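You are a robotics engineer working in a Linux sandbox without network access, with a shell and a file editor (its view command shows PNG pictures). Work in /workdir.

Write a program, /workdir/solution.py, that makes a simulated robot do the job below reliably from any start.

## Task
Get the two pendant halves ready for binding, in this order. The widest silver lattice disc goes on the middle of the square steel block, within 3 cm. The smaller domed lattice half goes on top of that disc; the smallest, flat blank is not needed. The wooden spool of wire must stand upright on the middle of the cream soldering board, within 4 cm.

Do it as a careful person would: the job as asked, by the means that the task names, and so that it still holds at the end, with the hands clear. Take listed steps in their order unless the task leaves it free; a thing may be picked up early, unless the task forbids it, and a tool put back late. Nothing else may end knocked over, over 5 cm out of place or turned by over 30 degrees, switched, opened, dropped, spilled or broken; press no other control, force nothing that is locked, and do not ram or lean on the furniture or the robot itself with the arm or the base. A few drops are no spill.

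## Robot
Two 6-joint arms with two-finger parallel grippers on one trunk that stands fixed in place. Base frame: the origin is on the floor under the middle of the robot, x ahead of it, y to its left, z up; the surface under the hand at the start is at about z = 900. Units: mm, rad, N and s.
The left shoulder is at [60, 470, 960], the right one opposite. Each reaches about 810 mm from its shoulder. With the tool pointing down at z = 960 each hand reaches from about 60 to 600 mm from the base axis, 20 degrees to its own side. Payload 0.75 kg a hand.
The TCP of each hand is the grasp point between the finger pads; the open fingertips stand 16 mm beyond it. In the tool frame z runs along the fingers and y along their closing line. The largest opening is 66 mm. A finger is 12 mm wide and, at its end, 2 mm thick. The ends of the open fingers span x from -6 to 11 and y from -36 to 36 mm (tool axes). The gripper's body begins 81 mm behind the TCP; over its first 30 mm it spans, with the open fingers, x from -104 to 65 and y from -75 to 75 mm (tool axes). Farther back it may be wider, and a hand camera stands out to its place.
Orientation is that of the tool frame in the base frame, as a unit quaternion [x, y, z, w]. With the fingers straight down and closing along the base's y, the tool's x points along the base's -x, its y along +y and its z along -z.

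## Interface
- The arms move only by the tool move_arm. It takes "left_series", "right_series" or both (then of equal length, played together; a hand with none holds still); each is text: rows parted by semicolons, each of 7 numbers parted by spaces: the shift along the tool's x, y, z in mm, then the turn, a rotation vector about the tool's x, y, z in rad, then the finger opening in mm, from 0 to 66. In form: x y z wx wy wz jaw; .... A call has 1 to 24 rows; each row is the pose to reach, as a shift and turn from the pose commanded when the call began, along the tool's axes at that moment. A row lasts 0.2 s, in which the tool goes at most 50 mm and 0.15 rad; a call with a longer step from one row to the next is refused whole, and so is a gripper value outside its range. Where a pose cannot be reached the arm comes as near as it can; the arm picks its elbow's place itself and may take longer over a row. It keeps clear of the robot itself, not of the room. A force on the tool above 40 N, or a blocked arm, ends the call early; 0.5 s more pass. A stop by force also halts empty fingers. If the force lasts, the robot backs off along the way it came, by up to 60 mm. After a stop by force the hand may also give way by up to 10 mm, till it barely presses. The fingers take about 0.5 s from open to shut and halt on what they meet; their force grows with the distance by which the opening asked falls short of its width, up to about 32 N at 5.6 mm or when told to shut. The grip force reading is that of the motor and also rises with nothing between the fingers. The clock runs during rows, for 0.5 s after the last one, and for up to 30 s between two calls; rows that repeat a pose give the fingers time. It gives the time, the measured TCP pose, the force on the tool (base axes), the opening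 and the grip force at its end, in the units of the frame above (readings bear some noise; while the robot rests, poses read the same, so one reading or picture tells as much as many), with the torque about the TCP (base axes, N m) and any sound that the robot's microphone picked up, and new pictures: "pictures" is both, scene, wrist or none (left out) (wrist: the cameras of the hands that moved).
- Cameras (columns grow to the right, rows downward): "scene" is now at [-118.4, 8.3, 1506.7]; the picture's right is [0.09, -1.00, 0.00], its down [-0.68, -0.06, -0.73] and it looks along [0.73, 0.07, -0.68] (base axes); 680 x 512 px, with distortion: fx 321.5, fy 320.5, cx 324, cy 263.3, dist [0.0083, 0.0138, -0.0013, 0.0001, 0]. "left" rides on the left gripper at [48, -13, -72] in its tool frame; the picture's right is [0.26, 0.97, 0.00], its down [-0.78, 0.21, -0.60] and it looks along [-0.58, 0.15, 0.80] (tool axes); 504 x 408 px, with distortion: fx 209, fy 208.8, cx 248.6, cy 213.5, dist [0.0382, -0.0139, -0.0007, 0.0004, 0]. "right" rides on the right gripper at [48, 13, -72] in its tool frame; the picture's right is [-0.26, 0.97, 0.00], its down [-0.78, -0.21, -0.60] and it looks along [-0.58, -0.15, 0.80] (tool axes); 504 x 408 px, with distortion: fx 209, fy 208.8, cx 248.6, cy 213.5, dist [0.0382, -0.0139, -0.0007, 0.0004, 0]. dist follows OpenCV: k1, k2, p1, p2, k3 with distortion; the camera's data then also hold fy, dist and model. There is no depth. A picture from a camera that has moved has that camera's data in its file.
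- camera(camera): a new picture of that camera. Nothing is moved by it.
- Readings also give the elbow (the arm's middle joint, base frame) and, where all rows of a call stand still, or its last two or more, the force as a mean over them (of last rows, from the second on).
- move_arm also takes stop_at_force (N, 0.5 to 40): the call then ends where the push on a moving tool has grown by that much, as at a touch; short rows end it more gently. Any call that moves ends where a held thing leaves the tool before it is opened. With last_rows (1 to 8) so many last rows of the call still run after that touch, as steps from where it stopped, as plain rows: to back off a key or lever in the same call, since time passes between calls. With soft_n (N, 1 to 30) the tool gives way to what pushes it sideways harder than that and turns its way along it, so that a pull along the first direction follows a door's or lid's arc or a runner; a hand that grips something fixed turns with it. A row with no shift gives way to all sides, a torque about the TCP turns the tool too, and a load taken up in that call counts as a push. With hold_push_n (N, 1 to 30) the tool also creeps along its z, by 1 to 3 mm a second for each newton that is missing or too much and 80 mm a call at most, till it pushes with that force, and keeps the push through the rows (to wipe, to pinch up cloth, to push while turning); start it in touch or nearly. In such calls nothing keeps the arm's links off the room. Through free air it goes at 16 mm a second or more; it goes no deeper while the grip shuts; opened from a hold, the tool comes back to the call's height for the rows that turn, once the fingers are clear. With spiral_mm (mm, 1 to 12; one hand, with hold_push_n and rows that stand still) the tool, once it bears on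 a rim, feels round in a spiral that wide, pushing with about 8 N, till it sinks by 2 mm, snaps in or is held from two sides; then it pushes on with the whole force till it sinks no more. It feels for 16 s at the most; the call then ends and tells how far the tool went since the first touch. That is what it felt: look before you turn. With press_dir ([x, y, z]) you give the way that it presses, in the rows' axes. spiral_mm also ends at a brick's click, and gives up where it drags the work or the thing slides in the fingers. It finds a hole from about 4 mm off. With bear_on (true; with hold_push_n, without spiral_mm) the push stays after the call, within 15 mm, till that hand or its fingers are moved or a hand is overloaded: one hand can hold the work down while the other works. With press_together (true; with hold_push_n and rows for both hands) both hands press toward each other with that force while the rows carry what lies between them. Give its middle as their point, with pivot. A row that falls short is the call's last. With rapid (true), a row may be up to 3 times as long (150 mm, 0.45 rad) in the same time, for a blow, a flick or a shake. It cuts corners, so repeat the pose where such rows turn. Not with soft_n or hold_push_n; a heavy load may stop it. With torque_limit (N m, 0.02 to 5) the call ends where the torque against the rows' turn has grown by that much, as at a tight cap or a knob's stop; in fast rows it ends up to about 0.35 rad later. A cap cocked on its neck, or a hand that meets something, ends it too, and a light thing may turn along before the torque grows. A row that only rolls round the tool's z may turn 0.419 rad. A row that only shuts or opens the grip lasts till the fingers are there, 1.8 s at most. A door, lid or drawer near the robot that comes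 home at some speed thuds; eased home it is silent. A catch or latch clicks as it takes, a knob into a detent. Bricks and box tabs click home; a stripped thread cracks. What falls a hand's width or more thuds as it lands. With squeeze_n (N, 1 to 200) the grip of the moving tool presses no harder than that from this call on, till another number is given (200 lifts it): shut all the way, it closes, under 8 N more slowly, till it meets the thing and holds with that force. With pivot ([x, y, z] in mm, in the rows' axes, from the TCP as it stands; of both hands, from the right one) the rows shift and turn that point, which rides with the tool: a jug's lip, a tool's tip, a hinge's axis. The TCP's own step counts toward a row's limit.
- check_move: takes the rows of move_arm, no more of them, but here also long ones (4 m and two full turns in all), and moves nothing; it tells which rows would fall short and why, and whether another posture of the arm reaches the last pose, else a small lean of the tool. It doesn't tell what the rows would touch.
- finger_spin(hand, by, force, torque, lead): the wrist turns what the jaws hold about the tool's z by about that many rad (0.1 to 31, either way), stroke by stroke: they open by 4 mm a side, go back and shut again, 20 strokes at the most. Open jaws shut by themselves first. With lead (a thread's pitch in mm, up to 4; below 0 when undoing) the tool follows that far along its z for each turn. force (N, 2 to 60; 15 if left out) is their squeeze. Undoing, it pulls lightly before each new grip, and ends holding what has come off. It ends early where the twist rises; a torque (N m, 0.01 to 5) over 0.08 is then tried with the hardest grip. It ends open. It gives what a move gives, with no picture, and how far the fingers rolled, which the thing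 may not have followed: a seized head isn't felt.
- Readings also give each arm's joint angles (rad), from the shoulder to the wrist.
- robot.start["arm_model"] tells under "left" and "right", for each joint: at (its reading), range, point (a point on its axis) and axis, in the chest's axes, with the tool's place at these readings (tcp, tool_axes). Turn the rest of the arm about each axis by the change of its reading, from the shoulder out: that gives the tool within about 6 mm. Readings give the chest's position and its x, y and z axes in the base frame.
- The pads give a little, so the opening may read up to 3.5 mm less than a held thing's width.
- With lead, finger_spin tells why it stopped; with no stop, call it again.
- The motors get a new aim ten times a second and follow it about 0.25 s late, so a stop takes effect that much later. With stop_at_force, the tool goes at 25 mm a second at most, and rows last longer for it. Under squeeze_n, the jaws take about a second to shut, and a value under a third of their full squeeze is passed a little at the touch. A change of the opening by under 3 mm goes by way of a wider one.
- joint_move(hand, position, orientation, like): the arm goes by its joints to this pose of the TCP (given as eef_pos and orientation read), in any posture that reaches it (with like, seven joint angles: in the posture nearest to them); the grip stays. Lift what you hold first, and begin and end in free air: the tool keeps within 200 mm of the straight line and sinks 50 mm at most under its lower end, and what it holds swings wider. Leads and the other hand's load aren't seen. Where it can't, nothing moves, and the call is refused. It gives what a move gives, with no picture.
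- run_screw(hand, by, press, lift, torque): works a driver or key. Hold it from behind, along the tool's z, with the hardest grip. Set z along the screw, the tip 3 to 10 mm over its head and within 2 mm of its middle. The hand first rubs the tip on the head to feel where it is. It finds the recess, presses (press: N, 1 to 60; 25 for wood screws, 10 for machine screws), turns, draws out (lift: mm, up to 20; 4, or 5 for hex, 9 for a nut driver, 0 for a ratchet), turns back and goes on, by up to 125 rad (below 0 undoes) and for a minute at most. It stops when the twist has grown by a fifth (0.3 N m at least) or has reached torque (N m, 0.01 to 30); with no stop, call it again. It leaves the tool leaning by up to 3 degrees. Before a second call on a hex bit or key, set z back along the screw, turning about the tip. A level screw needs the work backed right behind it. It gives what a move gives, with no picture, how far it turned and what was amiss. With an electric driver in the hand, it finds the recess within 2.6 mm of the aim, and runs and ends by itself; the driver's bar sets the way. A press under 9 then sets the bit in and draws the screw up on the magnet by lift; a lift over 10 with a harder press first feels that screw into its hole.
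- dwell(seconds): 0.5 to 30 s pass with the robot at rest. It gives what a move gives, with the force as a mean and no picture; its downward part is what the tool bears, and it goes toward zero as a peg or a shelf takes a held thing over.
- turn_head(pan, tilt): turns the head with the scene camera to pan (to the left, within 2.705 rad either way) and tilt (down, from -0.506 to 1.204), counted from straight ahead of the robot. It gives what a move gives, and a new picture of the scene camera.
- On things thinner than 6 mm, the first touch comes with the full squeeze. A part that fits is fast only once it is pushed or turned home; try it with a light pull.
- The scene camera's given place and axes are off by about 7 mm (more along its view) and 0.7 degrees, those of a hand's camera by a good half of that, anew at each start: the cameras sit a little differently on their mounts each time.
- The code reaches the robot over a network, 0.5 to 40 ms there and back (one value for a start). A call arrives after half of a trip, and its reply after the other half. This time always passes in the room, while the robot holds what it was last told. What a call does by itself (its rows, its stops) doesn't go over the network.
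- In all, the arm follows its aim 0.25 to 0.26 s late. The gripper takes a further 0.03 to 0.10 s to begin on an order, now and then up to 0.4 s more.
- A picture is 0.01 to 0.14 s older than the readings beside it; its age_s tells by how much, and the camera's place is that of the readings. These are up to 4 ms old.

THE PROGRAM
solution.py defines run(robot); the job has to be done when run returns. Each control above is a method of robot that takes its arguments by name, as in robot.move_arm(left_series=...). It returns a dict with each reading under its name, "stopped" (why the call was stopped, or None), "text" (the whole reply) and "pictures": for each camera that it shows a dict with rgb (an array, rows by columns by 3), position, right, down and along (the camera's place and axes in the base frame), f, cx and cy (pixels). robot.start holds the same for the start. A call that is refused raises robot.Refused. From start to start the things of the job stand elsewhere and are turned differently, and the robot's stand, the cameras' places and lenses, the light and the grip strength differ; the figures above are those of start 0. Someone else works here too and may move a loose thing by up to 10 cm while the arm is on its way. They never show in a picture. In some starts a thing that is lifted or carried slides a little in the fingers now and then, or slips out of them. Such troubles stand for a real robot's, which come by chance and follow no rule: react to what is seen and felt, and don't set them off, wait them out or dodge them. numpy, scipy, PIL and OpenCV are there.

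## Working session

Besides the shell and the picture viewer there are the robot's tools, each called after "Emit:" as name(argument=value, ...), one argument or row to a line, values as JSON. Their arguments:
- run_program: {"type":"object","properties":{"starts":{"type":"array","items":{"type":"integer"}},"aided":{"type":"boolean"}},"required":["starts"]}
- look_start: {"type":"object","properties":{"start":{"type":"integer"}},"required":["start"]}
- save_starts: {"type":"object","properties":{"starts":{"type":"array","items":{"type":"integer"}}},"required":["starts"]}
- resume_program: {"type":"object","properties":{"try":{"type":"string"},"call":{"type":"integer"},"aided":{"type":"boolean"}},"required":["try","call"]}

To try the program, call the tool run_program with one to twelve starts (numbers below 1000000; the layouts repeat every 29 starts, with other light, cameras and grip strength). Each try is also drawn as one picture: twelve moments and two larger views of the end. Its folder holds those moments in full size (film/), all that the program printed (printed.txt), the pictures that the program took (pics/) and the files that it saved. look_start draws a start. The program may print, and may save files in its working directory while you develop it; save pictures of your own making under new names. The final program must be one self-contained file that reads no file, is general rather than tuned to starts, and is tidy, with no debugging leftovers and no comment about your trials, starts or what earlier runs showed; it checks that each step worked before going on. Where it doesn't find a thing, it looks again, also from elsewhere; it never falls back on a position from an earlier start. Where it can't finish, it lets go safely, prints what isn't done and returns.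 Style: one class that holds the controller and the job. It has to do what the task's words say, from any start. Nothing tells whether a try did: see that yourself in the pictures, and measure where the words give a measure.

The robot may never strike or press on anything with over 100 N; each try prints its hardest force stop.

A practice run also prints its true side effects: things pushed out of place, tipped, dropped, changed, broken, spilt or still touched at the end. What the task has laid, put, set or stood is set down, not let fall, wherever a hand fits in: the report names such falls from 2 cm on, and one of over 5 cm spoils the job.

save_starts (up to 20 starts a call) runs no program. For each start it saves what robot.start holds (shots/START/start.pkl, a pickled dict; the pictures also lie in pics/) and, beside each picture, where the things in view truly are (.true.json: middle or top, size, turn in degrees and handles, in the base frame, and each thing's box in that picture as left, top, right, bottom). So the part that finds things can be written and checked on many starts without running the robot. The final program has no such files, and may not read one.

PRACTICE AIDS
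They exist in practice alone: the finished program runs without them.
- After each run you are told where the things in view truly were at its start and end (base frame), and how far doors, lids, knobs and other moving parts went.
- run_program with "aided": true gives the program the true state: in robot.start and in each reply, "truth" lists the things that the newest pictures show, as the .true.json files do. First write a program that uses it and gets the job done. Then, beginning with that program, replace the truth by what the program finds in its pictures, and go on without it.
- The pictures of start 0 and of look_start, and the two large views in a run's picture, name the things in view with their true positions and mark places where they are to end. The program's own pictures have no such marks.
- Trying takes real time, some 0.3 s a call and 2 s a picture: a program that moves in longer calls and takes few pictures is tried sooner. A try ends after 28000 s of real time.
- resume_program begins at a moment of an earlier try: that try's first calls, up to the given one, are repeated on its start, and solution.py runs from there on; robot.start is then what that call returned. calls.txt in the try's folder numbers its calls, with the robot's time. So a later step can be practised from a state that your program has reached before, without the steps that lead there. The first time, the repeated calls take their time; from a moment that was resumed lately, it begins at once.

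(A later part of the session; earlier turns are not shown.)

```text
truly, at the end (base frame, mm): part-formed pendant half middle [452.0, 150.0, 902.0], turned -53.0 degrees; steel bench block top [559.0, 1.0, 920.0], turned -52.0 degrees; finished pendant half middle [289.0, -74.0, 904.0], turned 160.0 degrees; binding wire spool middle [621.0, -184.0, 925.0], turned -137.0 degrees; soldering board top [301.0, -270.0, 914.0], turned -96.0 degrees; gas knob middle [510.0, -610.0, 1056.0], turned to 0.0 degrees (shut 0.0, open 90.0); spark button middle [501.0, -584.0, 1025.0], slid to -0.0 (shut 0.0, open 5.0); butane torch middle [516.0, -626.0, 972.0], turned -70.0 degrees; nail brush middle [512.0, -850.0, 917.0], turned -90.0 degrees; smallest ball punch middle [560.0, 624.0, 950.0], turned -90.0 degrees; slim ball punch middle [560.0, 572.0, 951.0], turned -90.0 degrees; pendant blank middle [515.0, -490.0, 901.0], turned -90.0 degrees; smaller ball punch middle [560.0, 520.0, 952.0], turned -90.0 degrees
truly, parts that move: gas knob turns from 0 (shut) to 90 (open) degrees: 0 at the start, 0 to 0 on the way, 0 at the end; spark button slides from 0 (shut) to 5 (open) mm: -0 at the start, -0 to -0 on the way, -0 at the end; chain-nose pliers handle turns from 0 (shut) to 28 (open) degrees: 0 at the start, 0 to 0 on the way, 0 at the end
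ecent call last):
  File "solution.py", line 555, in run
    fol(h,[(at_height(goal-45*back,foot[2]+48),B)],stride=20); view(h,k+' before')
    ~~~^^^^^^^^^^^^^^^^^^^^^^^^^^^^^^^^^^^^^^^^^^^^^^^^^^^^^^
  File "solution.py", line 521, in fol
    j.follow(h,w,**k); print('   follow err',j.tip(h)-w[-1][0],np.degrees(turn_vector(j.axes(h)@w[-1][1].T)))
    ~~~~~~~~^^^^^^^^^
  File "solution.py", line 423, in follow
    self.send(hand, self.steps(commands, 48.0, 0.145))
    ~~~~~~~~~^^^^^^^^^^^^^^^^^^^^^^^^^^^^^^^^^^^^^^^^^
  File "solution.py", line 395, in send
    raise RuntimeError(f"the {hand} hand's move ended early: {trouble}")
RuntimeError: the left hand's move ended early: stopped in row 7 (left hand): the held thing left the tool; the commanded pose is now the measured one
Traceback (most recent call last):
  File "solution.py", line 555, in run
    fol(h,[(at_height(goal-45*back,foot[2]+48),B)],stride=20); view(h,k+' before')
    ~~~^^^^^^^^^^^^^^^^^^^^^^^^^^^^^^^^^^^^^^^^^^^^^^^^^^^^^^
  File "solution.py", line 521, in fol
    j.follow(h,w,**k); print('   follow err',j.tip(h)-w[-1][0],np.degrees(turn_vector(j.axes(h)@w[-1][1].T)))
    ~~~~~~~~^^^^^^^^^
  File "solution.py", line 423, in follow
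    self.send(hand, self.steps(commands, 48.0, 0.145))
    ~~~~~~~~~^^^^^^^^^^^^^^^^^^^^^^^^^^^^^^^^^^^^^^^^^
  File "solution.py", line 395, in send
    raise RuntimeError(f"the {hand} hand's move ended early: {trouble}")
RuntimeError: the left hand's move ended early: stopped in row 7 (left hand): the held thing left the tool; the commanded pose is now the measured one

time: 28.9
left_eef_pos: [487.9, 81.8, 951.6]
left_orientation: [0.337, 0.888, -0.128, 0.286]
left_force: [15.7, -15.1, -0.7]
left_torque: [0.25, 0.17, -0.03]
left_finger_gap: 5.0
left_grip_force: 0.0
left_joint angles: [0.724, 0.415, 0.0, 1.489, 0.061, 0.602, -0.04]
left_elbow: [191.0, 354.1, 1209.9]
right_eef_pos: [220.1, -721.4, 1137.5]
right_orientation: [0.48, 0.877, 0.013, -0.001]
right_force: [-0.7, 1.2, -1.5]
right_torque: [-0.21, -0.11, 0.01]
right_finger_gap: 65.9
right_grip_force: 0.1
right_joint angles: [-1.019, -0.164, 0.0, 1.494, 0.023, 1.827, -0.01]
right_elbow: [65.0, -478.0, 1266.0]
left joints allow a turn about the tool's z of: [2.967, -2.967]
chest position: [0.1, -0.0, 960.0]
chest axes: [[1.0, 0.0, 0.0], [0.0, 1.0, 0.0], [0.0, 0.0, 1.0]]
head pan, tilt: [0.049, 0.799]
stopped in row 7 (left hand): the held thing left the tool; the commanded pose is now the measured one

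start 22: the program ran to its end; ended at 14 s after 5 calls; force stops 0; side effects: none; picture: runs/006_start22/film.png
truly, at the start (base frame, mm): part-formed pendant half middle [451.0, 202.0, 902.0], turned 8.0 degrees; steel bench block top [606.0, 137.0, 920.0], turned -9.0 degrees; finished pendant half middle [310.0, 96.0, 904.0], turned 4.0 degrees; binding wire spool middle [594.0, -2.0, 925.0], turned 33.0 degrees; soldering board top [380.0, -243.0, 914.0], turned 46.0 degrees; soldering board middle [380.0, -243.0, 907.0], turned 48.0 degrees; smallest ball punch middle [610.0, 724.0, 950.0], turned -90.0 degrees; slim ball punch middle [610.0, 672.0, 951.0], turned -90.0 degrees; smaller ball punch middle [610.0, 620.0, 952.0], turned -90.0 degrees; punch rack middle [610.0, 620.0, 920.0], turned -90.0 degrees; small ball punch middle [610.0, 568.0, 953.0], turned -90.0 degrees; medium ball punch middle [610.0, 516.0, 955.0], turned -90.0 degrees; silver ring middle [593.0, -299.0, 906.0], turned -90.0 degrees; silver ring middle [585.0, -323.0, 906.0], turned -90.0 degrees; parts dish middle [605.0, -316.0, 909.0], turned -90.0 degrees; silver ring middle [617.0, -299.0, 906.0], turned -90.0 degrees
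truly, at the end (base frame, mm): part-formed pendant half middle [451.0, 202.0, 902.0], turned 8.0 degrees; steel bench block top [606.0, 137.0, 920.0], turned -9.0 degrees; finished pendant half middle [310.0, 96.0, 904.0], turned 4.0 degrees; binding wire spool middle [594.0, -2.0, 925.0], turned 33.0 degrees; soldering board top [380.0, -243.0, 914.0], turned 46.0 degrees; nail brush middle [562.0, -750.0, 917.0], turned -90.0 degrees; smallest ball punch middle [610.0, 724.0, 950.0], turned -90.0 degrees; slim ball punch middle [610.0, 672.0, 951.0], turned -90.0 degrees; gas knob middle [610.0, -546.0, 1056.0], turned to 0.0 degrees (shut 0.0, open 90.0); smaller ball punch middle [610.0, 620.0, 952.0], turned -90.0 degrees; spark button middle [601.0, -521.0, 1025.0], slid to -0.0 (shut 0.0, open 5.0)
truly, parts that move: gas knob turns from 0 (shut) to 90 (open) degrees: 0 at the start, 0 to 0 on the way, 0 at the end; spark button slides from 0 (shut) to 5 (open) mm: -0 at the start, -0 to -0 on the way, -0 at the end
Traceback (most recent call last):
  File "solution.py", line 528, in run
    block=slab('steel bench block',BLOCK); board=slab('soldering board',BOARD)
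  File "solution.py", line 527, in <lambda>
    slab=lambda n,d:SimpleNamespace(centre=at_height(T(n),900+d[1]),side=d[0],yaw=np.radians(R.T[n]['yaw']))
                                                     ~^^^
  File "solution.py", line 517, in T
    def T(n): return np.array(R.T[n]['centre'])
                              ~~~^^^
KeyError: 'steel bench block'
Traceback (most recent call last):
  File "solution.py", line 528, in run
    block=slab('steel bench block',BLOCK); board=slab('soldering board',BOARD)
  File "solution.py", line 527, in <lambda>
    slab=lambda n,d:SimpleNamespace(centre=at_height(T(n),900+d[1]),side=d[0],yaw=np.radians(R.T[n]['yaw']))
                                                     ~^^^
  File "solution.py", line 517, in T
    def T(n): return np.array(R.T[n]['centre'])
                              ~~~^^^
KeyError: 'steel bench block'

time: 12.9
left_eef_pos: [218.5, 720.5, 1146.0]
left_orientation: [-0.482, 0.876, 0.002, 0.003]
left_force: [-3.4, -6.3, -6.1]
left_torque: [0.26, -0.06, -0.01]
left_finger_gap: 66.0
left_grip_force: 0.0
left_joint angles: [-1.007, -0.176, 0.0, 1.477, 0.0, 1.834, -0.003]
left_elbow: [62.8, 475.0, 1266.0]
right_eef_pos: [219.6, -719.2, 1134.6]
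right_orientation: [0.481, 0.877, 0.015, -0.008]
right_force: [-6.4, 11.0, -11.0]
right_torque: [-0.02, -0.03, 0.0]
right_finger_gap: 66.0
right_grip_force: 0.1
right_joint angles: [-1.014, -0.164, 0.0, 1.506, 0.019, 1.829, -0.007]
right_elbow: [65.0, -478.0, 1266.1]
chest position: [0.2, 0.0, 960.1]
chest axes: [[1.0, 0.0, 0.0], [0.0, 1.0, 0.0], [0.0, 0.0, 1.0]]
head pan, tilt: [0.051, 0.801]
```

```bash
cd /workdir && ls -la . src runs && wc -l src/*.py dev1.py && cat src/00_head.py src/10_geometry.py src/12_arm.py
```

```text
.:
total 144
drwxr-xr-x  9 agent agent  4096 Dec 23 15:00 .
drwxr-xr-x 22 root  root   4096 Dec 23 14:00 ..
drwxr-xr-x  2 agent agent  4096 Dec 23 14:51 __pycache__
-rw-r--r--  1 agent agent  1923 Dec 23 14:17 base_exp.py
-rw-r--r--  1 agent agent  5985 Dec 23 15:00 dev1.py
-rw-r--r--  1 agent agent   872 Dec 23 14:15 geo.py
-rw-r--r--  1 agent agent  1184 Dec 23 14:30 kin.py
-rw-r--r--  1 agent agent   200 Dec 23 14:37 lib.py
-rw-r--r--  1 agent agent   594 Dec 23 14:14 mont.py
drwxr-xr-x  2 agent agent  4096 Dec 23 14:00 pics
drwxr-xr-x 17 agent agent  4096 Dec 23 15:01 runs
-rw-r--r--  1 agent agent   667 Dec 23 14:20 sheet.py
drwxr-xr-x 42 agent agent  4096 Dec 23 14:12 shots
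-rw-r--r--  1 agent agent   841 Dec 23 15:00 show.py
-rw-r--r--  1 agent agent 28993 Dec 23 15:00 solution.py
drwxr-xr-x  2 agent agent  4096 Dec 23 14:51 src
drwxr-xr-x  3 agent agent  4096 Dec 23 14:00 start0
-rw-r--r--  1 agent agent   504 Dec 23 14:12 summ.py
-rw-r--r--  1 agent agent   848 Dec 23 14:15 t1.py
-rw-r--r--  1 agent agent  1000 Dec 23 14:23 t2.py
-rw-r--r--  1 agent agent   390 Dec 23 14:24 t3.py
-rw-r--r--  1 agent agent   490 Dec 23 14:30 t4.py
-rw-r--r--  1 agent agent   452 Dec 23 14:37 t5.py
-rw-r--r--  1 agent agent   536 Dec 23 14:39 t6.py
-rw-r--r--  1 agent agent  1387 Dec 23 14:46 t7.py
drwxr-xr-x  2 agent agent  4096 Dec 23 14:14 v
-rw-r--r--  1 agent agent  4768 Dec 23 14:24 vis.py

runs:
total 68
drwxr-xr-x 17 agent agent 4096 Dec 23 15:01 .
drwxr-xr-x  9 agent agent 4096 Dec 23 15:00 ..
drwxr-xr-x  4 agent agent 4096 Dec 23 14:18 003_start0
drwxr-xr-x  4 agent agent 4096 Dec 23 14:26 004_start0
drwxr-xr-x  4 agent agent 4096 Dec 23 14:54 005_start1
drwxr-xr-x  4 agent agent 4096 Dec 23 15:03 006_start0
drwxr-xr-x  4 agent agent 4096 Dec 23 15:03 006_start12
drwxr-xr-x  4 agent agent 4096 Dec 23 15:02 006_start17
drwxr-xr-x  4 agent agent 4096 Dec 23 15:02 006_start2
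drwxr-xr-x  4 agent agent 4096 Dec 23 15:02 006_start22
drwxr-xr-x  4 agent agent 4096 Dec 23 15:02 006_start3
drwxr-xr-x  4 agent agent 4096 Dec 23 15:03 006_start4
drwxr-xr-x  4 agent agent 4096 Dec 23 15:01 006_start5
drwxr-xr-x  4 agent agent 4096 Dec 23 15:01 006_start6
drwxr-xr-x  4 agent agent 4096 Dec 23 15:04 006_start7
drwxr-xr-x  4 agent agent 4096 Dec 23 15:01 006_start8
drwxr-xr-x  4 agent agent 4096 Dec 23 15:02 006_start9

src:
total 44
drwxr-xr-x 2 agent agent 4096 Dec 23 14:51 .
drwxr-xr-x 9 agent agent 4096 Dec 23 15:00 ..
-rw-r--r-- 1 agent agent 1253 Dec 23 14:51 00_head.py
-rw-r--r-- 1 agent agent 3037 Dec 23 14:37 10_geometry.py
-rw-r--r-- 1 agent agent 4510 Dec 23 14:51 12_arm.py
-rw-r--r-- 1 agent agent 1855 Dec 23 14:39 15_fingers.py
-rw-r--r-- 1 agent agent 3887 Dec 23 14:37 20_rim.py
-rw-r--r-- 1 agent agent 8466 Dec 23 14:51 50_control.py
   32 src/00_head.py
   85 src/10_geometry.py
  100 src/12_arm.py
   37 src/15_fingers.py
   79 src/20_rim.py
  166 src/50_control.py
   87 dev1.py
  586 total
"""Stack the two pendant halves on the steel block and stand the wire spool on the soldering board."""
from types import SimpleNamespace

import cv2
import numpy as np
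from scipy import ndimage
from scipy.optimize import least_squares
from scipy.spatial.transform import Rotation

UP = np.array([0.0, 0.0, 1.0])
HANDS = ("left", "right")

# The things, in mm.
BENCH = 900.0
BLOCK = (100.0, 20.0)               # side, height
BOARD = (150.0, 14.0)
RIM_RADIUS = 19.9                   # to the middle of a lattice piece's rim wire
HEIGHTS = {"blank": 2.0, "disc": 5.0, "dome": 8.0}
DEPTHS = {"blank": 0.0, "disc": 3.3, "dome": 6.9}
SPOOL_RADIUS, SPOOL_HEIGHT = 16.5, 50.0

# The hand, in its tool frame.
TIP = np.array([7.6, 0.0, 17.0])    # between the fingertip corners that are lowest when the hand leans
PAD = np.array([2.7, 0.0, 2.0])
FINGER_OUTLINE = TIP + np.array([[4.9, 7.7, -20.0], [0, 0.7, 0], [-9.8, 0.7, 0], [-15.5, 1.7, -20.0]])
WRIST = np.array([0.0, 0.0, -200.0])
OPEN = 66.0

# The arm: span from shoulder to wrist, and how far friction lets each joint trail when it runs down or up (rad).
SPAN = (165.0, 600.0)
TRAIL = np.array([[-3.0, -19.0, -9.0, -3.0, -8.0, -3.0], [3.0, 5.0, 11.0, 3.0, 8.0, 3.0]]) / 1000
TRAVEL_HEIGHT = BENCH + 115


# ---------------------------------------------------------------- geometry

def turn(vector):
    return cv2.Rodrigues(np.asarray(vector, float))[0]


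def turn_vector(matrix):
    return Rotation.from_matrix(matrix).as_rotvec()


def length(vector):
    return float(np.linalg.norm(vector))


def at_height(point, z):
    return np.array([point[0], point[1], z], float)


def attitude(heading, lean, roll=0.0):
    """Tool axes with the fingers leaning from straight down toward the heading."""
    return turn(UP * heading) @ turn([roll, 0, 0]) @ turn([0, -lean, 0]) @ np.diag([-1.0, 1.0, -1.0])


def level_grid(centre, half, step, z):
    """Points of a level rectangle; rows run along x and columns along y."""
    hx, hy = np.broadcast_to(half, 2)
    x, y = np.meshgrid(centre[0] + np.arange(-hx, hx + 1e-6, step),
                       centre[1] + np.arange(-hy, hy + 1e-6, step), indexing="ij")
    return np.stack([x, y, np.full_like(x, z)], -1)


def circle(count):
    angle = np.linspace(0, 2 * np.pi, count, endpoint=False)
    return np.c_[np.cos(angle), np.sin(angle), np.zeros(count)]


# ----------------------------------------------------------------- cameras

def make_view(picture):
    axes = np.array([picture["right"], picture["down"], picture["along"]], float).T
    return SimpleNamespace(
        rgb=np.asarray(picture["rgb"], np.float32),
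        lens=np.array([[picture["f"], 0, picture["cx"]],
                       [0, picture.get("fy", picture["f"]), picture["cy"]], [0, 0, 1.0]]),
        dist=np.array(picture.get("dist", np.zeros(5)), float),
        axes=Rotation.from_matrix(axes).as_matrix(),
        eye=np.array(picture["position"], float))


def project(view, points):
    """Pixels of base-frame points; those far outside the field of view land far off the picture."""
    local = (np.asarray(points, float) - view.eye) @ view.axes
    depth = np.maximum(local[..., 2], 1e-3)
    x, y = local[..., 0] / depth, local[..., 1] / depth
    r2 = x * x + y * y
    k1, k2, p1, p2, k3 = view.dist
    gain = 1 + r2 * (k1 + r2 * (k2 + r2 * k3))
    u = view.lens[0, 0] * (x * gain + 2 * p1 * x * y + p2 * (r2 + 2 * x * x)) + view.lens[0, 2]
    v = view.lens[1, 1] * (y * gain + p1 * (r2 + 2 * y * y) + 2 * p2 * x * y) + view.lens[1, 2]
    return np.where((r2 < 3.2)[..., None], np.stack([u, v], -1), -1e4)


def rays(view, pixels):
    flat = cv2.undistortPoints(np.asarray(pixels, float).reshape(-1, 1, 2), view.lens, view.dist).reshape(-1, 2)
    return np.c_[flat, np.ones(len(flat))] @ view.axes.T


def pick_pixels(image, pixels):
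    pixels = pixels.astype(np.float32)
    return cv2.remap(image, pixels[..., 0], pixels[..., 1], cv2.INTER_LINEAR, borderMode=cv2.BORDER_CONSTANT)


def sample(view, image, points):
    return pick_pixels(image, project(view, points))


def blur(image, sigma):
    return cv2.GaussianBlur(image, (0, 0), sigma)


def greyness(rgb):
    """About 0.45 on the red bench and 1 on metal."""
    return (0.5 * (rgb[..., 1] + rgb[..., 2]) + 2) / (rgb[..., 0] + 4)


# -------------------------------------------------------------- kinematics

def make_arm(start, hand):
    model = start["arm_model"][hand]
    chest = np.array(start["chest position"], float)
    live = [i for i, axis in enumerate(model["axis"]) if length(axis) > 0.5]
    axes = np.array(model["axis"], float)[live]
    points = np.array(model["point"], float)[live] + chest
    return SimpleNamespace(
        live=live, at=np.array(model["at"], float)[live], points=points, shoulder=points[1],
        axes=axes / np.linalg.norm(axes, axis=1)[:, None], tcp=np.array(model["tcp"], float) + chest,
        tool=Rotation.from_matrix(np.array(model["tool_axes"], float).T).as_matrix())


def forward(arm, angles):
    """TCP, tool axes and Jacobian at these joint angles."""
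    rotation, shift, axes, points = np.eye(3), np.zeros(3), [], []
    for axis, point, change in zip(arm.axes, arm.points, angles - arm.at):
        axes.append(rotation @ axis)
        points.append(rotation @ point + shift)
        step = turn(axis * change)
        shift = shift + rotation @ (point - step @ point)
        rotation = rotation @ step
    tcp = rotation @ arm.tcp + shift
    return tcp, rotation @ arm.tool, np.vstack([np.cross(axes, tcp - np.array(points)).T, np.transpose(axes)])


def inverse(arm, tcp, axes, angles):
    """Joint angles near the given ones for a pose, damped where the wrist is nearly straight."""
    scale = np.array([1, 1, 1, 200, 200, 200.0])
    for _ in range(15):
        now, now_axes, jacobian = forward(arm, angles)
        error = np.r_[tcp - now, turn_vector(axes @ now_axes.T)] * scale
        if length(error) < 0.05:
            break
        jacobian = jacobian * scale[:, None]
        step = np.linalg.solve(jacobian.T @ jacobian + 60 * np.eye(6), jacobian.T @ error)
        angles = angles + step / max(1.0, np.abs(step).max() / 0.2)
    return angles


def bearing(arm, point):
    return float(np.arctan2(point[1] - arm.shoulder[1], point[0] - arm.shoulder[0]))


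def shoulder_to_wrist(arm, tip, axes):
    return tip + axes @ (WRIST - TIP) - arm.shoulder


def within_reach(arm, tip, axes):
    """The tip, drawn level toward the shoulder as far as the arm's span demands."""
    wrist = shoulder_to_wrist(arm, tip, axes)
    excess = length(wrist[:2]) - np.sqrt(max(SPAN[1] ** 2 - wrist[2] ** 2, 0))
    return tip - max(excess, 0) * at_height(wrist, 0) / length(wrist[:2])


def comfortable(arm, tip, axes, spare):
    """Whether the arm reaches a pose with some span to spare and with its wrist bent."""
    wrist = shoulder_to_wrist(arm, tip, axes)
    span = length(wrist)
    if not SPAN[0] < span < SPAN[1] - spare or length(wrist[:2]) < 90:
        return False
    pitch = np.arcsin(wrist[2] / span) - np.arccos(span / (SPAN[1] + 6))
    forearm = np.cos(pitch) * at_height(wrist, 0) / length(wrist[:2]) + np.sin(pitch) * UP
    return 0.25 < np.arccos(np.clip(forearm @ axes[:, 2], -1, 1)) < 2.05 and forearm[2] > axes[2, 2]


# --------------------------------------------------------------- clearance

def hand_points(opening):
    """Points on the hand's outside, from its tip along the tool's axes."""
    points = [(x, side * (opening / 2 + y), z)
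              for z, front, back, thick in ((17, 7.6, -2.2, 2.5), (-3, 12.5, -9, 9), (-23, 17.5, -16, 16),
                                            (-50, 25, -28, 28))
              for x in (front, back) for y in (0, thick) for side in (-1, 1)]
    points += [(x, y, z) for x, z in ((57, -63), (66, -78)) for y in (-25, 0, 25)]
    points += [(x, y, -81) for x in (38, -38, -104) for y in (-75, -38, 0, 38, 75)]
    return np.array(points, float) - TIP


def side_gaps(points, posts):
    """Level distances from points to obstacles, which are upright posts: x, y, radius, top."""
    return np.hypot(points[:, None, 0] - posts[:, 0], points[:, None, 1] - posts[:, 1]) - posts[:, 2]


def clearance(points, posts):
    return float(np.maximum(side_gaps(points, posts), points[:, 2:] - posts[:, 3]).min(initial=100.0))


def rise_needed(points, posts, beside=14.0, above=10.0):
    """How far points must rise to clear the posts near them."""
    rise = posts[:, 3] + above - points[:, 2:]
    return float(rise[side_gaps(points, posts) < beside].max(initial=0.0))


def slab_posts(slab):
    cells = level_grid([0, 0], slab.side / 2 - 5, (slab.side - 10) / 9, 0).reshape(-1, 3) @ turn(UP * slab.yaw).T
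    return np.c_[slab.centre[:2] + cells[:, :2], np.tile([7.0, slab.centre[2]], (len(cells), 1))]
```

```bash
cd /workdir && cat src/15_fingers.py src/20_rim.py src/50_control.py
```

```text
# -------------------------------------------------------------- fingertips

def find_fingertip(view, outline):
    """Pixel of a finger's near corner, and the contrast of its outline; view and outline are in the tool frame."""
    corners = project(view, outline)
    inside = corners.mean(0)
    bright = blur(np.log(view.rgb.max(-1) + 25), 0.7)
    shifts = level_grid([0, 0], 30, 0.5, 0)[..., :2]
    edges = []
    for a, b in zip(corners[:-1], corners[1:]):
        normal = np.array([b[1] - a[1], a[0] - b[0]]) / length(b - a)
        normal *= 1.2 * np.sign(normal @ (a - inside))
        steps = [pick_pixels(bright, shifts + point + normal) - pick_pixels(bright, shifts + point - normal)
                 for point in np.linspace(a, b, 14)[1:-1]]
        edges.append(np.sqrt(np.maximum(steps, 0)).mean(0))
    score = np.mean(edges, 0) + np.min(edges, 0)
    i, j = np.unravel_index(score.argmax(), score.shape)
    return corners[1] + shifts[i, j], float(np.min(edges, 0)[i, j])


def calibrate_mount(view, gap):
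    """Camera pose in the tool frame that puts the fingertips where the picture shows them, or None."""
    outlines = [(FINGER_OUTLINE + [0, gap / 2, 0]) * [1, side, 1] for side in (-1, 1)]
    pixels, contrasts = zip(*(find_fingertip(view, outline) for outline in outlines))
    corners = [outline[1] for outline in outlines]
    sight = (TIP - view.eye) / length(TIP - view.eye)

    def moved(change):
        return SimpleNamespace(eye=view.eye + change[:3], axes=turn(sight * change[3]) @ view.axes,
                               lens=view.lens, dist=view.dist, contrast=min(contrasts))

    change = least_squares(lambda trial: (project(moved(trial), corners) - pixels).ravel(), np.zeros(4)).x
    if min(contrasts) < 0.3 or length(change[:3]) > 16 or abs(change[3]) > 0.04:
        return None
    return moved(change)


# ---------------------------------------------------------- lattice pieces

def metal_image(view, centre):
    """Brightness with the bench's colour around a place taken out, so that shadows and grain vanish."""
    around = sample(view, view.rgb, (centre + 30 * circle(40))[None])[0]
    ratio = min(float(np.percentile(greyness(around), 40)), 0.75)
    return 0.5 * (view.rgb[..., 1] + view.rgb[..., 2]) - ratio * view.rgb[..., 0]


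def rim_pixels(view, pose, count=96):
    return project(view, pose[:3] + RIM_RADIUS * circle(count) @ turn([pose[3], pose[4], 0]).T)


def outline_normals(pixels):
    along = np.roll(pixels, -1, 0) - np.roll(pixels, 1, 0)
    return np.c_[along[:, 1], -along[:, 0]] / (np.linalg.norm(along, axis=1)[:, None] + 1e-9)


def search_rim(view, guess, tilt, span):
    """Rough centre of the rim that shows best within span of the guess."""
    points = guess + level_grid([0, 0], span + 28, 1.0, 0) @ turn([*tilt, 0]).T
    grey = np.minimum(sample(view, greyness(blur(view.rgb, 0.6)), points), 1.0)
    distance = np.linalg.norm(level_grid([0, 0], 28, 1.0, 0), axis=-1)
    best = (-np.inf, guess)
    for radius in RIM_RADIUS * np.arange(0.85, 1.16, 0.03):
        rings = [np.exp(-(distance - radius - offset) ** 2 / 1.5) for offset in (0, 3, -3)]
        kernel = sum(weight * ring / ring.sum() for weight, ring in zip((1, -0.75, -0.25), rings))
        score = cv2.filter2D(grey, -1, kernel.astype(np.float32))[28:-28, 28:-28]
        i, j = np.unravel_index(score.argmax(), score.shape)
        if score[i, j] > best[0]:
            best = (score[i, j], view.eye + (points[i + 28, j + 28] - view.eye) * RIM_RADIUS / radius)
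    return best[1]


def fit_rim(view, image, centre, tilt, tilt_spread=0.1):
    """Fit a circle of the rim's size to the bright ridge near it: centre, tilt and share of rim seen."""
    pose = np.r_[centre, tilt]
    for reach in (4.0, 3.0, 2.0, 2.0):
        pixels = rim_pixels(view, pose)
        normals = outline_normals(pixels)
        offsets = np.arange(-reach - 4, reach + 4.01, 0.2)
        profile = pick_pixels(image, pixels[:, None] + normals[:, None] * offsets[None, :, None])
        ridge = -ndimage.gaussian_filter(profile, (0.6, 5.0), order=(0, 2), mode=("wrap", "nearest"))[:, 20:-20]
        found = pixels + normals * offsets[20:-20][ridge.argmax(1)][:, None]
        weight = np.clip(ridge.max(1) * 25 / 2.0, 0, 1)

        def misses(trial):
            return ((rim_pixels(view, trial) - found) * normals).sum(1)

        pose = least_squares(lambda trial: np.r_[misses(trial) * weight, (trial[3:] - tilt) / tilt_spread], pose,
                             loss="cauchy", f_scale=reach / 5, x_scale=[1, 1, 1, 0.03, 0.03], max_nfev=15).x
    seen = float(np.mean((np.abs(misses(pose)) < 0.6) & (weight > 0.5)))
    return SimpleNamespace(centre=pose[:3], tilt=pose[3:], seen=seen, view=view, image=image)


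def find_rim(view, guess, tilt, span):
    centre = search_rim(view, guess, tilt, span)
    return fit_rim(view, metal_image(view, centre), centre, tilt)


def bowl_depth(steep, slant):
    """Depth of a lattice below its rim at which two views of it agree best, and how well they do."""
    flat = level_grid([0, 0], 20, 0.4, 0)
    share = (flat ** 2).sum(-1) / RIM_RADIUS ** 2
    tilt = turn([*slant.tilt, 0])
    depths = np.arange(-10, 10.1, 0.25)
    agreement = []
    for depth in depths:
        surface = (flat - UP * (depth * (1 - share))[..., None]) @ tilt.T
        patterns = []
        for rim in (steep, slant):
            patch = sample(rim.view, rim.image, rim.centre + surface)
            detail = blur(patch, 1.2) - blur(patch, 6)
            patterns.append((detail / np.sqrt(blur(detail ** 2, 10) + 1))[share < 0.6])
        agreement.append(np.corrcoef(*patterns)[0, 1])
    best = int(np.argmax(np.nan_to_num(agreement)))
    return depths[best], agreement[best]


class PendantJob:
    """The controller and the job. A step that cannot go on raises RuntimeError, and the bench is surveyed anew."""

    def __init__(self, robot):
        self.robot = robot
        self.reply = robot.start
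        self.arms = {hand: make_arm(robot.start, hand) for hand in HANDS}
        self.command = {hand: self.pose(hand) for hand in HANDS}
        self.jaw = dict.fromkeys(HANDS, OPEN)
        self.parked = dict.fromkeys(HANDS, False)
        self.mounts = {}
        self.scene = None
        self.load = None

    # ------------------------------------------------------------ readings

    def pose(self, hand):
        return (np.array(self.reply[hand + "_eef_pos"], float),
                Rotation.from_quat(self.reply[hand + "_orientation"]).as_matrix())

    def tip(self, hand):
        tcp, axes = self.pose(hand)
        return tcp + axes @ TIP

    def axes(self, hand):
        return self.pose(hand)[1]

    def gap(self, hand):
        return float(self.reply[hand + "_finger_gap"])

    def hand_view(self, hand):
        """A new picture from a hand's camera, whose mount is calibrated on the open fingers."""
        view = make_view(self.robot.camera(camera=hand)["pictures"][hand])
        tcp, axes = self.pose(hand)
        known = self.mounts.get(hand)
        if self.gap(hand) > OPEN - 2 and (known is None or known.contrast < 0.5):
            local = SimpleNamespace(**{**vars(view), "eye": axes.T @ (view.eye - tcp), "axes": axes.T @ view.axes})
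            mount = calibrate_mount(local, self.gap(hand))
            if mount and (known is None or mount.contrast > known.contrast):
                known = self.mounts[hand] = mount
        if known:
            view.eye, view.axes = tcp + axes @ known.eye, axes @ known.axes
        return view

    # -------------------------------------------------------------- motion

    def send(self, hand, poses, **options):
        """Play TCP poses as rows and keep track of the commanded pose."""
        while poses:
            batch, poses = poses[:24], poses[24:]
            origin, frame = self.command[hand]
            rows = [(*(frame.T @ (tcp - origin)), *turn_vector(frame.T @ axes), self.jaw[hand]) for tcp, axes in batch]
            series = "; ".join(" ".join(f"{value:.5f}" for value in row) for row in rows)
            self.reply = self.robot.move_arm(**{hand + "_series": series}, **options)
            trouble = self.reply["stopped"] or ("out of reach" in self.reply["text"] and "out of reach")
            if trouble:
                passed = self.steps([(origin, frame)] + batch, 1.0, 0.005)
                tcp, axes = self.pose(hand)
                self.command[hand] = min(passed, key=lambda pose: length(pose[0] - tcp) + 150 * length(pose[1] - axes))
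                raise RuntimeError(f"the {hand} hand's move ended early: {trouble}")
            self.command[hand] = batch[-1]

    @staticmethod
    def steps(poses, stride, twist):
        """The way through the poses, cut into steps no longer than stride (mm) and twist (rad)."""
        cut = []
        for (a, a_axes), (b, b_axes) in zip(poses[:-1], poses[1:]):
            swing = turn_vector(b_axes @ a_axes.T)
            count = int(np.ceil(max(length(b - a) / stride, length(swing) / twist, 1)))
            cut += [(a + (b - a) * k / count, turn(swing * k / count) @ a_axes) for k in range(1, count + 1)]
        return cut

    def follow(self, hand, waypoints, stride=32.0):
        """Take the tip through (place, axes) waypoints, leading each joint by what its friction will cost."""
        arm = self.arms[hand]
        angles = inverse(arm, *self.pose(hand), np.array(self.reply[hand + "_joint angles"], float)[arm.live])
        lead = inverse(arm, *self.command[hand], angles) - angles
        lead = np.clip(lead, TRAIL[0] - 0.015, TRAIL[1] + 0.015)
        commands = [self.command[hand]]
        for tip, axes in self.steps([(self.tip(hand), self.axes(hand))] + waypoints, stride, 0.11):
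            wanted = inverse(arm, within_reach(arm, tip, axes) - axes @ TIP, axes, angles)
            run = wanted - angles
            needed = np.where(run > 0, TRAIL[1], TRAIL[0])
            rate = np.where((needed - lead) * run > 0, 6.0, 0.15) * np.abs(run)
            lead = lead + np.clip(needed - lead, -rate, rate)
            angles = wanted
            commands.append(forward(arm, angles + lead)[:2])
        self.send(hand, self.steps(commands, 48.0, 0.145))

    def nudge(self, hand, shift, stride=5.0):
        tcp, axes = self.command[hand]
        self.send(hand, self.steps([(tcp, axes), (tcp + shift, axes)], stride, 0.1))

    def set_jaw(self, hand, opening, **options):
        self.jaw[hand] = opening
        self.send(hand, [self.command[hand]] * 3, **options)

    def sink(self, hand, goal, touch):
        """Lower the tip onto the goal in small steps; with touch, on until it stalls on what lies there."""
        stalls = 0
        for _ in range(25):
            before = self.tip(hand)
            error = goal - before
            if error[2] > (10.0 if touch else -0.7):
                return not touch
            drop = max(-error[2] - 4, 2.0) if touch else max(-error[2] - 3, min(-error[2], 2.0))
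            self.nudge(hand, at_height(np.clip(0.7 * error, -5, 5), -drop))
            stalls = stalls + 1 if before[2] - self.tip(hand)[2] < 0.35 * drop else 0
            if stalls >= (1 if touch and self.tip(hand)[2] < goal[2] + 1.0 else 2):
                return True
        return False

    def rest_pose(self, hand, outward):
        """A high pose near the shoulder, turned outward by this angle."""
        arm = self.arms[hand]
        heading = outward * np.sign(arm.shoulder[1])
        place = arm.shoulder + 290 * np.array([np.cos(heading), np.sin(heading), 0])
        return at_height(place, BENCH + 225), attitude(heading, 0)

    def travel(self, hand, tip, axes):
        """Move an empty hand over the things on the bench."""
        here = self.tip(hand)
        if self.parked[hand]:
            way = [self.rest_pose(hand, 0.3), self.rest_pose(hand, -0.4)]
        else:
            way = [(at_height(here, max(here[2], TRAVEL_HEIGHT)), self.axes(hand))]
        self.parked[hand] = False
        self.follow(hand, way + [(at_height(tip, max(tip[2], TRAVEL_HEIGHT)), axes), (tip, axes)])

    def park(self, hand):
        if not self.parked[hand]:
            here = self.tip(hand)
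            clear = (at_height(here, max(here[2] + 20, TRAVEL_HEIGHT)), self.axes(hand))
            self.follow(hand, [clear] + [self.rest_pose(hand, outward) for outward in (-0.4, 0.3, 1.0)])
            self.parked[hand] = True

    # ------------------------------------------------------------ planning

    def best_stance(self, hand, point, hold, lean, opening, posts, spare):
        """Cost and heading of the best way to bring the tool point `hold` to a point at this lean."""
        arm = self.arms[hand]
        best = (np.inf, None)
        for swing in (0, 0.25, -0.25, 0.5, -0.5, 0.8, -0.8, 1.1, -1.1):
            heading = bearing(arm, point) + swing
            axes = attitude(heading, lean)
            tip = point + axes @ (TIP - hold)
            if comfortable(arm, tip, axes, spare) and comfortable(arm, tip + 35 * UP, axes, spare - 6):
                room = clearance(tip + hand_points(opening) @ axes.T, posts)
                best = min(best, (0.5 * abs(swing) + (max(16 - room, 0) / 12) ** 2, heading), key=lambda b: b[0])
        return best

    def plan_grip(self, source, target, hold, leans, opening, source_posts, target_posts, hands=HANDS):
        """The hand, the lean and the headings with which a thing is best taken from source to target."""
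        best = None
        for hand in hands:
            for lean in leans:
                for spare, penalty in ((24, 0), (8, 0.6)):
                    ends = [self.best_stance(hand, point, hold, lean, opening, posts, spare)
                            for point, posts in ((source, source_posts), (target, target_posts))]
                    cost = ends[0][0] + ends[1][0] + lean + penalty + length(source - self.arms[hand].shoulder) / 2000
                    if np.isfinite(cost) and (best is None or cost < best.cost):
                        best = SimpleNamespace(cost=cost, hand=hand, lean=lean, roll=0.0, hold=hold,
                                               heading=ends[0][1], last_heading=ends[1][1])
        return best
```

```bash
cd /workdir && cat dev1.py lib.py show.py geo.py sheet.py
```

```text
import pickle, traceback
np.set_printoptions(precision=1,suppress=True,linewidth=200)
class Rec:
    def __init__(s,robot):
        s.r=robot; s.start=robot.start; s.Refused=robot.Refused; s.log=[('start',{},robot.start)]; s.T={}; s.tag=''; s.job=None; s.upd(robot.start)
    def upd(s,r):
        for th in r.get('truth') or []:
            if 'centre' in th and 'size' in th: s.T[th['name']]=th
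    def __getattr__(s,n):
        def f(**kw):
            r=getattr(s.r,n)(**kw); s.upd(r)
            s.log.append((n+':'+s.tag,dict(kw=kw,reply=s.job.reply if n=='camera' else None,cmd=dict(s.job.command),T=dict(s.T)),r)); return r
        return f
def run(robot):
    R=Rec(robot); j=R.job=PendantJob(R)
    def T(n): return np.array(R.T[n]['centre'])
    def view(h,tag):
        R.tag=tag; v=j.hand_view(h); R.log[-1][1]['cam']=(v.eye,v.axes); R.tag=''; return v
    def fol(h,w,**k):
        j.follow(h,w,**k); print('   follow err',j.tip(h)-w[-1][0],np.degrees(turn_vector(j.axes(h)@w[-1][1].T)))
    def survey():
        for h in HANDS: j.park(h)
        R.tag='survey'; j.reply=R.turn_head(pan=0.05,tilt=0.8); R.tag=''
    try:
        survey()
        slab=lambda n,d:SimpleNamespace(centre=at_height(T(n),900+d[1]),side=d[0],yaw=np.radians(R.T[n]['yaw']))
        block=slab('steel bench block',BLOCK); board=slab('soldering board',BOARD)
        N={'disc':'part-formed pendant half','dome':'finished pendant half','spool':'binding wire spool','die':'medium doming die'}
        def posts(skip):
            P=[slab_posts(s) for k,s in (('block',block),('board',board)) if k not in skip]
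            P+=[[[*T(n)[:2],R.T[n]['size'][0]/2,R.T[n]['foot_top_z'][1]]] for k,n in N.items() if k not in skip and n in R.T]
            return np.vstack(P)
        goal=block.centre.copy(); hands=HANDS
        for k in ('disc','dome'):
            src=at_height(T(N[k]),900)
            g=j.plan_grip(src,goal,TIP,np.arange(0.45,0.96,0.05),58,posts([k]),posts([k,'block','disc']),hands); h=g.hand; hands=[h]
            print('==',k,g)
            lean=next(l for l in np.arange(0.1,1,0.05) if comfortable(j.arms[h],src-attitude(g.heading,l)[:,2]*75,attitude(g.heading,l),0))
            A=attitude(g.heading,lean); j.jaw[h]=OPEN
            j.travel(h,src-A[:,2]*75,A); print('   travel err',j.tip(h)-(src-A[:,2]*75))
            steep=find_rim(view(h,k+' steep'),src+5*UP,np.zeros(2),50); print('steep',steep.centre,np.degrees(steep.tilt),steep.seen,'true',T(N[k]),j.mounts[h].eye)
            fol(h,[(steep.centre+38*UP,attitude(g.heading,g.lean))],stride=15)
            rim=find_rim(view(h,k+' slant'),steep.centre,steep.tilt,15); print('slant',rim.centre,np.degrees(rim.tilt),rim.seen,bowl_depth(steep,rim))
            t=turn(-UP*g.heading)@np.r_[rim.tilt,0]; g.roll=t[0]; g.lean-=max(t[1],0)
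            A=attitude(g.heading,g.lean,g.roll); j.jaw[h]=58
            fol(h,[(rim.centre+12*UP,A)],stride=8)
            v=view(h,k+' near'); c=search_rim(v,rim.centre,rim.tilt,10); rim=fit_rim(v,metal_image(v,c),c,rim.tilt,0.01); print('near',rim.centre,np.degrees(rim.tilt),rim.seen,'true',T(N[k]))
            foot=rim.centre-UP*(HEIGHTS[k]-0.7)
            ok=j.sink(h,foot+UP*(0 if k=='disc' else 2.5),k=='disc'); under=j.tip(h)-foot; print('sink',ok,under,j.reply[h+'_force'])
            j.set_jaw(h,0,squeeze_n=20); print('gap',j.gap(h),j.tip(h)-foot)
            B=attitude(g.last_heading,g.lean,g.roll)
            fol(h,[(foot+42*UP,A)],stride=12); view(h,k+' lifted'); print(R.T[N[k]])
            back=at_height(B[:,2],0); back/=length(back)
            fol(h,[(at_height(goal-45*back,foot[2]+48),B)],stride=20); view(h,k+' before')
            fol(h,[(at_height(goal,foot[2]+58),B)],stride=20); view(h,k+' over'); R.tag=k+' over'; R.camera(camera='scene')
            aim=at_height(goal,foot[2]+20+(0 if k=='disc' else 1.3)+under[2])
            fol(h,[(aim+12*UP,B)],stride=8); view(h,k+' low')
            ok=j.sink(h,aim,True); print('sink',ok,j.tip(h)-aim,j.reply[h+'_force']); view(h,k+' down'); print(R.T[N[k]])
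            goal=j.tip(h)
            j.set_jaw(h,56)
            fol(h,[(goal+40*UP,B)],stride=12); view(h,k+' after'); j.jaw[h]=OPEN
            fol(h,[(goal+30*UP-60*B[:,2],B)],stride=20); view(h,k+' after2'); print(R.T[N['disc']],R.T[N['dome']],T('steel bench block'),goal)
        src=at_height(T(N['spool']),932); goal=at_height(board.centre,946)
        survey()
        g=j.plan_grip(src,goal,PAD,np.arange(0.6,1.16,0.05),66,posts(['spool']),posts(['spool'])); h=g.hand; print('== spool',g)
        A=attitude(g.heading,g.lean); B=attitude(g.last_heading,g.lean)
        tip=src+A@(TIP-PAD)
        j.travel(h,tip-90*A[:,2]+35*UP,A); view(h,'spool far')
        src=at_height(T(N['spool']),932); tip=src+A@(TIP-PAD)
        fol(h,[(tip-50*A[:,2]+20*UP,A)],stride=15); view(h,'spool mid')
        fol(h,[(tip-38*A[:,2],A)],stride=15); view(h,'spool near')
        fol(h,[(tip,A)],stride=8); view(h,'spool at'); z=j.tip(h)[2]
        j.set_jaw(h,0,squeeze_n=20); print('gap',j.gap(h)); view(h,'spool shut'); print(R.T[N['spool']])
        fol(h,[(tip+42*UP,A)],stride=12); view(h,'spool lifted')
        aim=at_height(goal+B@(TIP-PAD),z+14); back=at_height(B[:,2],0); back/=length(back)
        fol(h,[(aim+28*UP,B)],stride=20); view(h,'spool over'); R.tag='spool over'; R.camera(camera='scene')
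        fol(h,[(aim+28*UP-60*back,B)],stride=20); view(h,'spool before')
        fol(h,[(aim+28*UP,B),(aim+12*UP,B)],stride=12)
        ok=j.sink(h,aim,True); print('sink',ok,j.tip(h)-aim,j.reply[h+'_force']); view(h,'spool down'); print(R.T[N['spool']])
        j.set_jaw(h,OPEN)
        fol(h,[(aim-50*B[:,2]+20*UP,B)],stride=12); view(h,'spool after'); print(R.T[N['spool']],board.centre)
        fol(h,[(aim-90*B[:,2]+45*UP,B)],stride=20); view(h,'spool after2')
        survey()
    except Exception: traceback.print_exc(); print(traceback.format_exc()); print(j.reply['text']); survey()
    finally: pickle.dump(R.log,open('log.pkl','wb'))
import glob
exec(''.join(open(f).read() for f in sorted(glob.glob('/workdir/src/*.py'))))
import pickle, time, sys
from sheet import sheet
np.set_printoptions(precision=1,suppress=True,linewidth=200)
from lib import *
def loadlog(run): return pickle.load(open(glob.glob(f'/workdir/runs/{int(run):03d}_*')[0]+'/log.pkl','rb'))
def pics(L,pat):
    for i,(tag,x,r) in enumerate(L):
        if any(tag.endswith(p) for p in pat.split(',')):
            for c,p in (r.get('pictures') or {}).items():
                v=make_view(p)
                if 'cam' in x: v.eye,v.axes=x['cam']
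                v.tag=tag; v.i=i; v.cam=c; v.T=x.get('T'); v.reply=x.get('reply')
                yield v
def bgr(v): return np.ascontiguousarray(v.rgb[...,::-1].astype(np.uint8))
if __name__=='__main__':
    V=[(r,v) for r in sys.argv[1].split(',') for v in pics(loadlog(r),sys.argv[2])]
    sheet([bgr(v) if v.cam=='scene' else bgr(v)[:300] for r,v in V],int(sys.argv[3]),'v/a.png',float(sys.argv[4]),labels=[f'{r}:{v.i} {v.tag.split(":")[-1]}' for r,v in V])
import numpy as np, cv2, pickle, json
from scipy.spatial.transform import Rotation as Rot
def load(s): return pickle.load(open(f'shots/{s}/start.pkl','rb'))
def truth(s,c=None):
    d={}
    for cc in ([c] if c else ['left','right','scene']):
        for th in json.load(open(f'shots/{s}/pics/000_{cc}.true.json'))['things']:
            if 'centre' in th and 'size' in th: d[th['name']]=th
    return d
def KD(p): return np.array([[p['f'],0,p['cx']],[0,p.get('fy',p['f']),p['cy']],[0,0,1.]]), np.array(p.get('dist',np.zeros(5)),float)
def RC(p): return np.array([p['right'],p['down'],p['along']],float), np.array(p['position'],float)
def proj(p,X,R=None,C=None):
    K,D=KD(p); R0,C0=RC(p)
    R=R0 if R is None else R; C=C0 if C is None else C
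    Xc=(np.atleast_2d(X)-C)@R.T
    return cv2.projectPoints(Xc.reshape(-1,1,3),np.zeros(3),np.zeros(3),K,D)[0].reshape(-1,2)
import pickle,sys,cv2,numpy as np
def sheet(ims,cols,out,scale=1.0,labels=None):
    ims=[cv2.resize(i,None,fx=scale,fy=scale,interpolation=cv2.INTER_AREA if scale<1 else cv2.INTER_CUBIC) if scale!=1 else i.copy() for i in ims]
    H=max(i.shape[0] for i in ims);W=max(i.shape[1] for i in ims)
    rows=(len(ims)+cols-1)//cols
    S=np.zeros((rows*H,cols*W,3),np.uint8)
    for k,i in enumerate(ims):
        if i.ndim==2: i=cv2.cvtColor(i,cv2.COLOR_GRAY2BGR)
        i=np.ascontiguousarray(i)
        if labels: cv2.putText(i,str(labels[k]),(3,14),0,0.45,(0,255,255),1)
        S[k//cols*H:k//cols*H+i.shape[0],k%cols*W:k%cols*W+i.shape[1]]=i
    cv2.imwrite(out,S)
```

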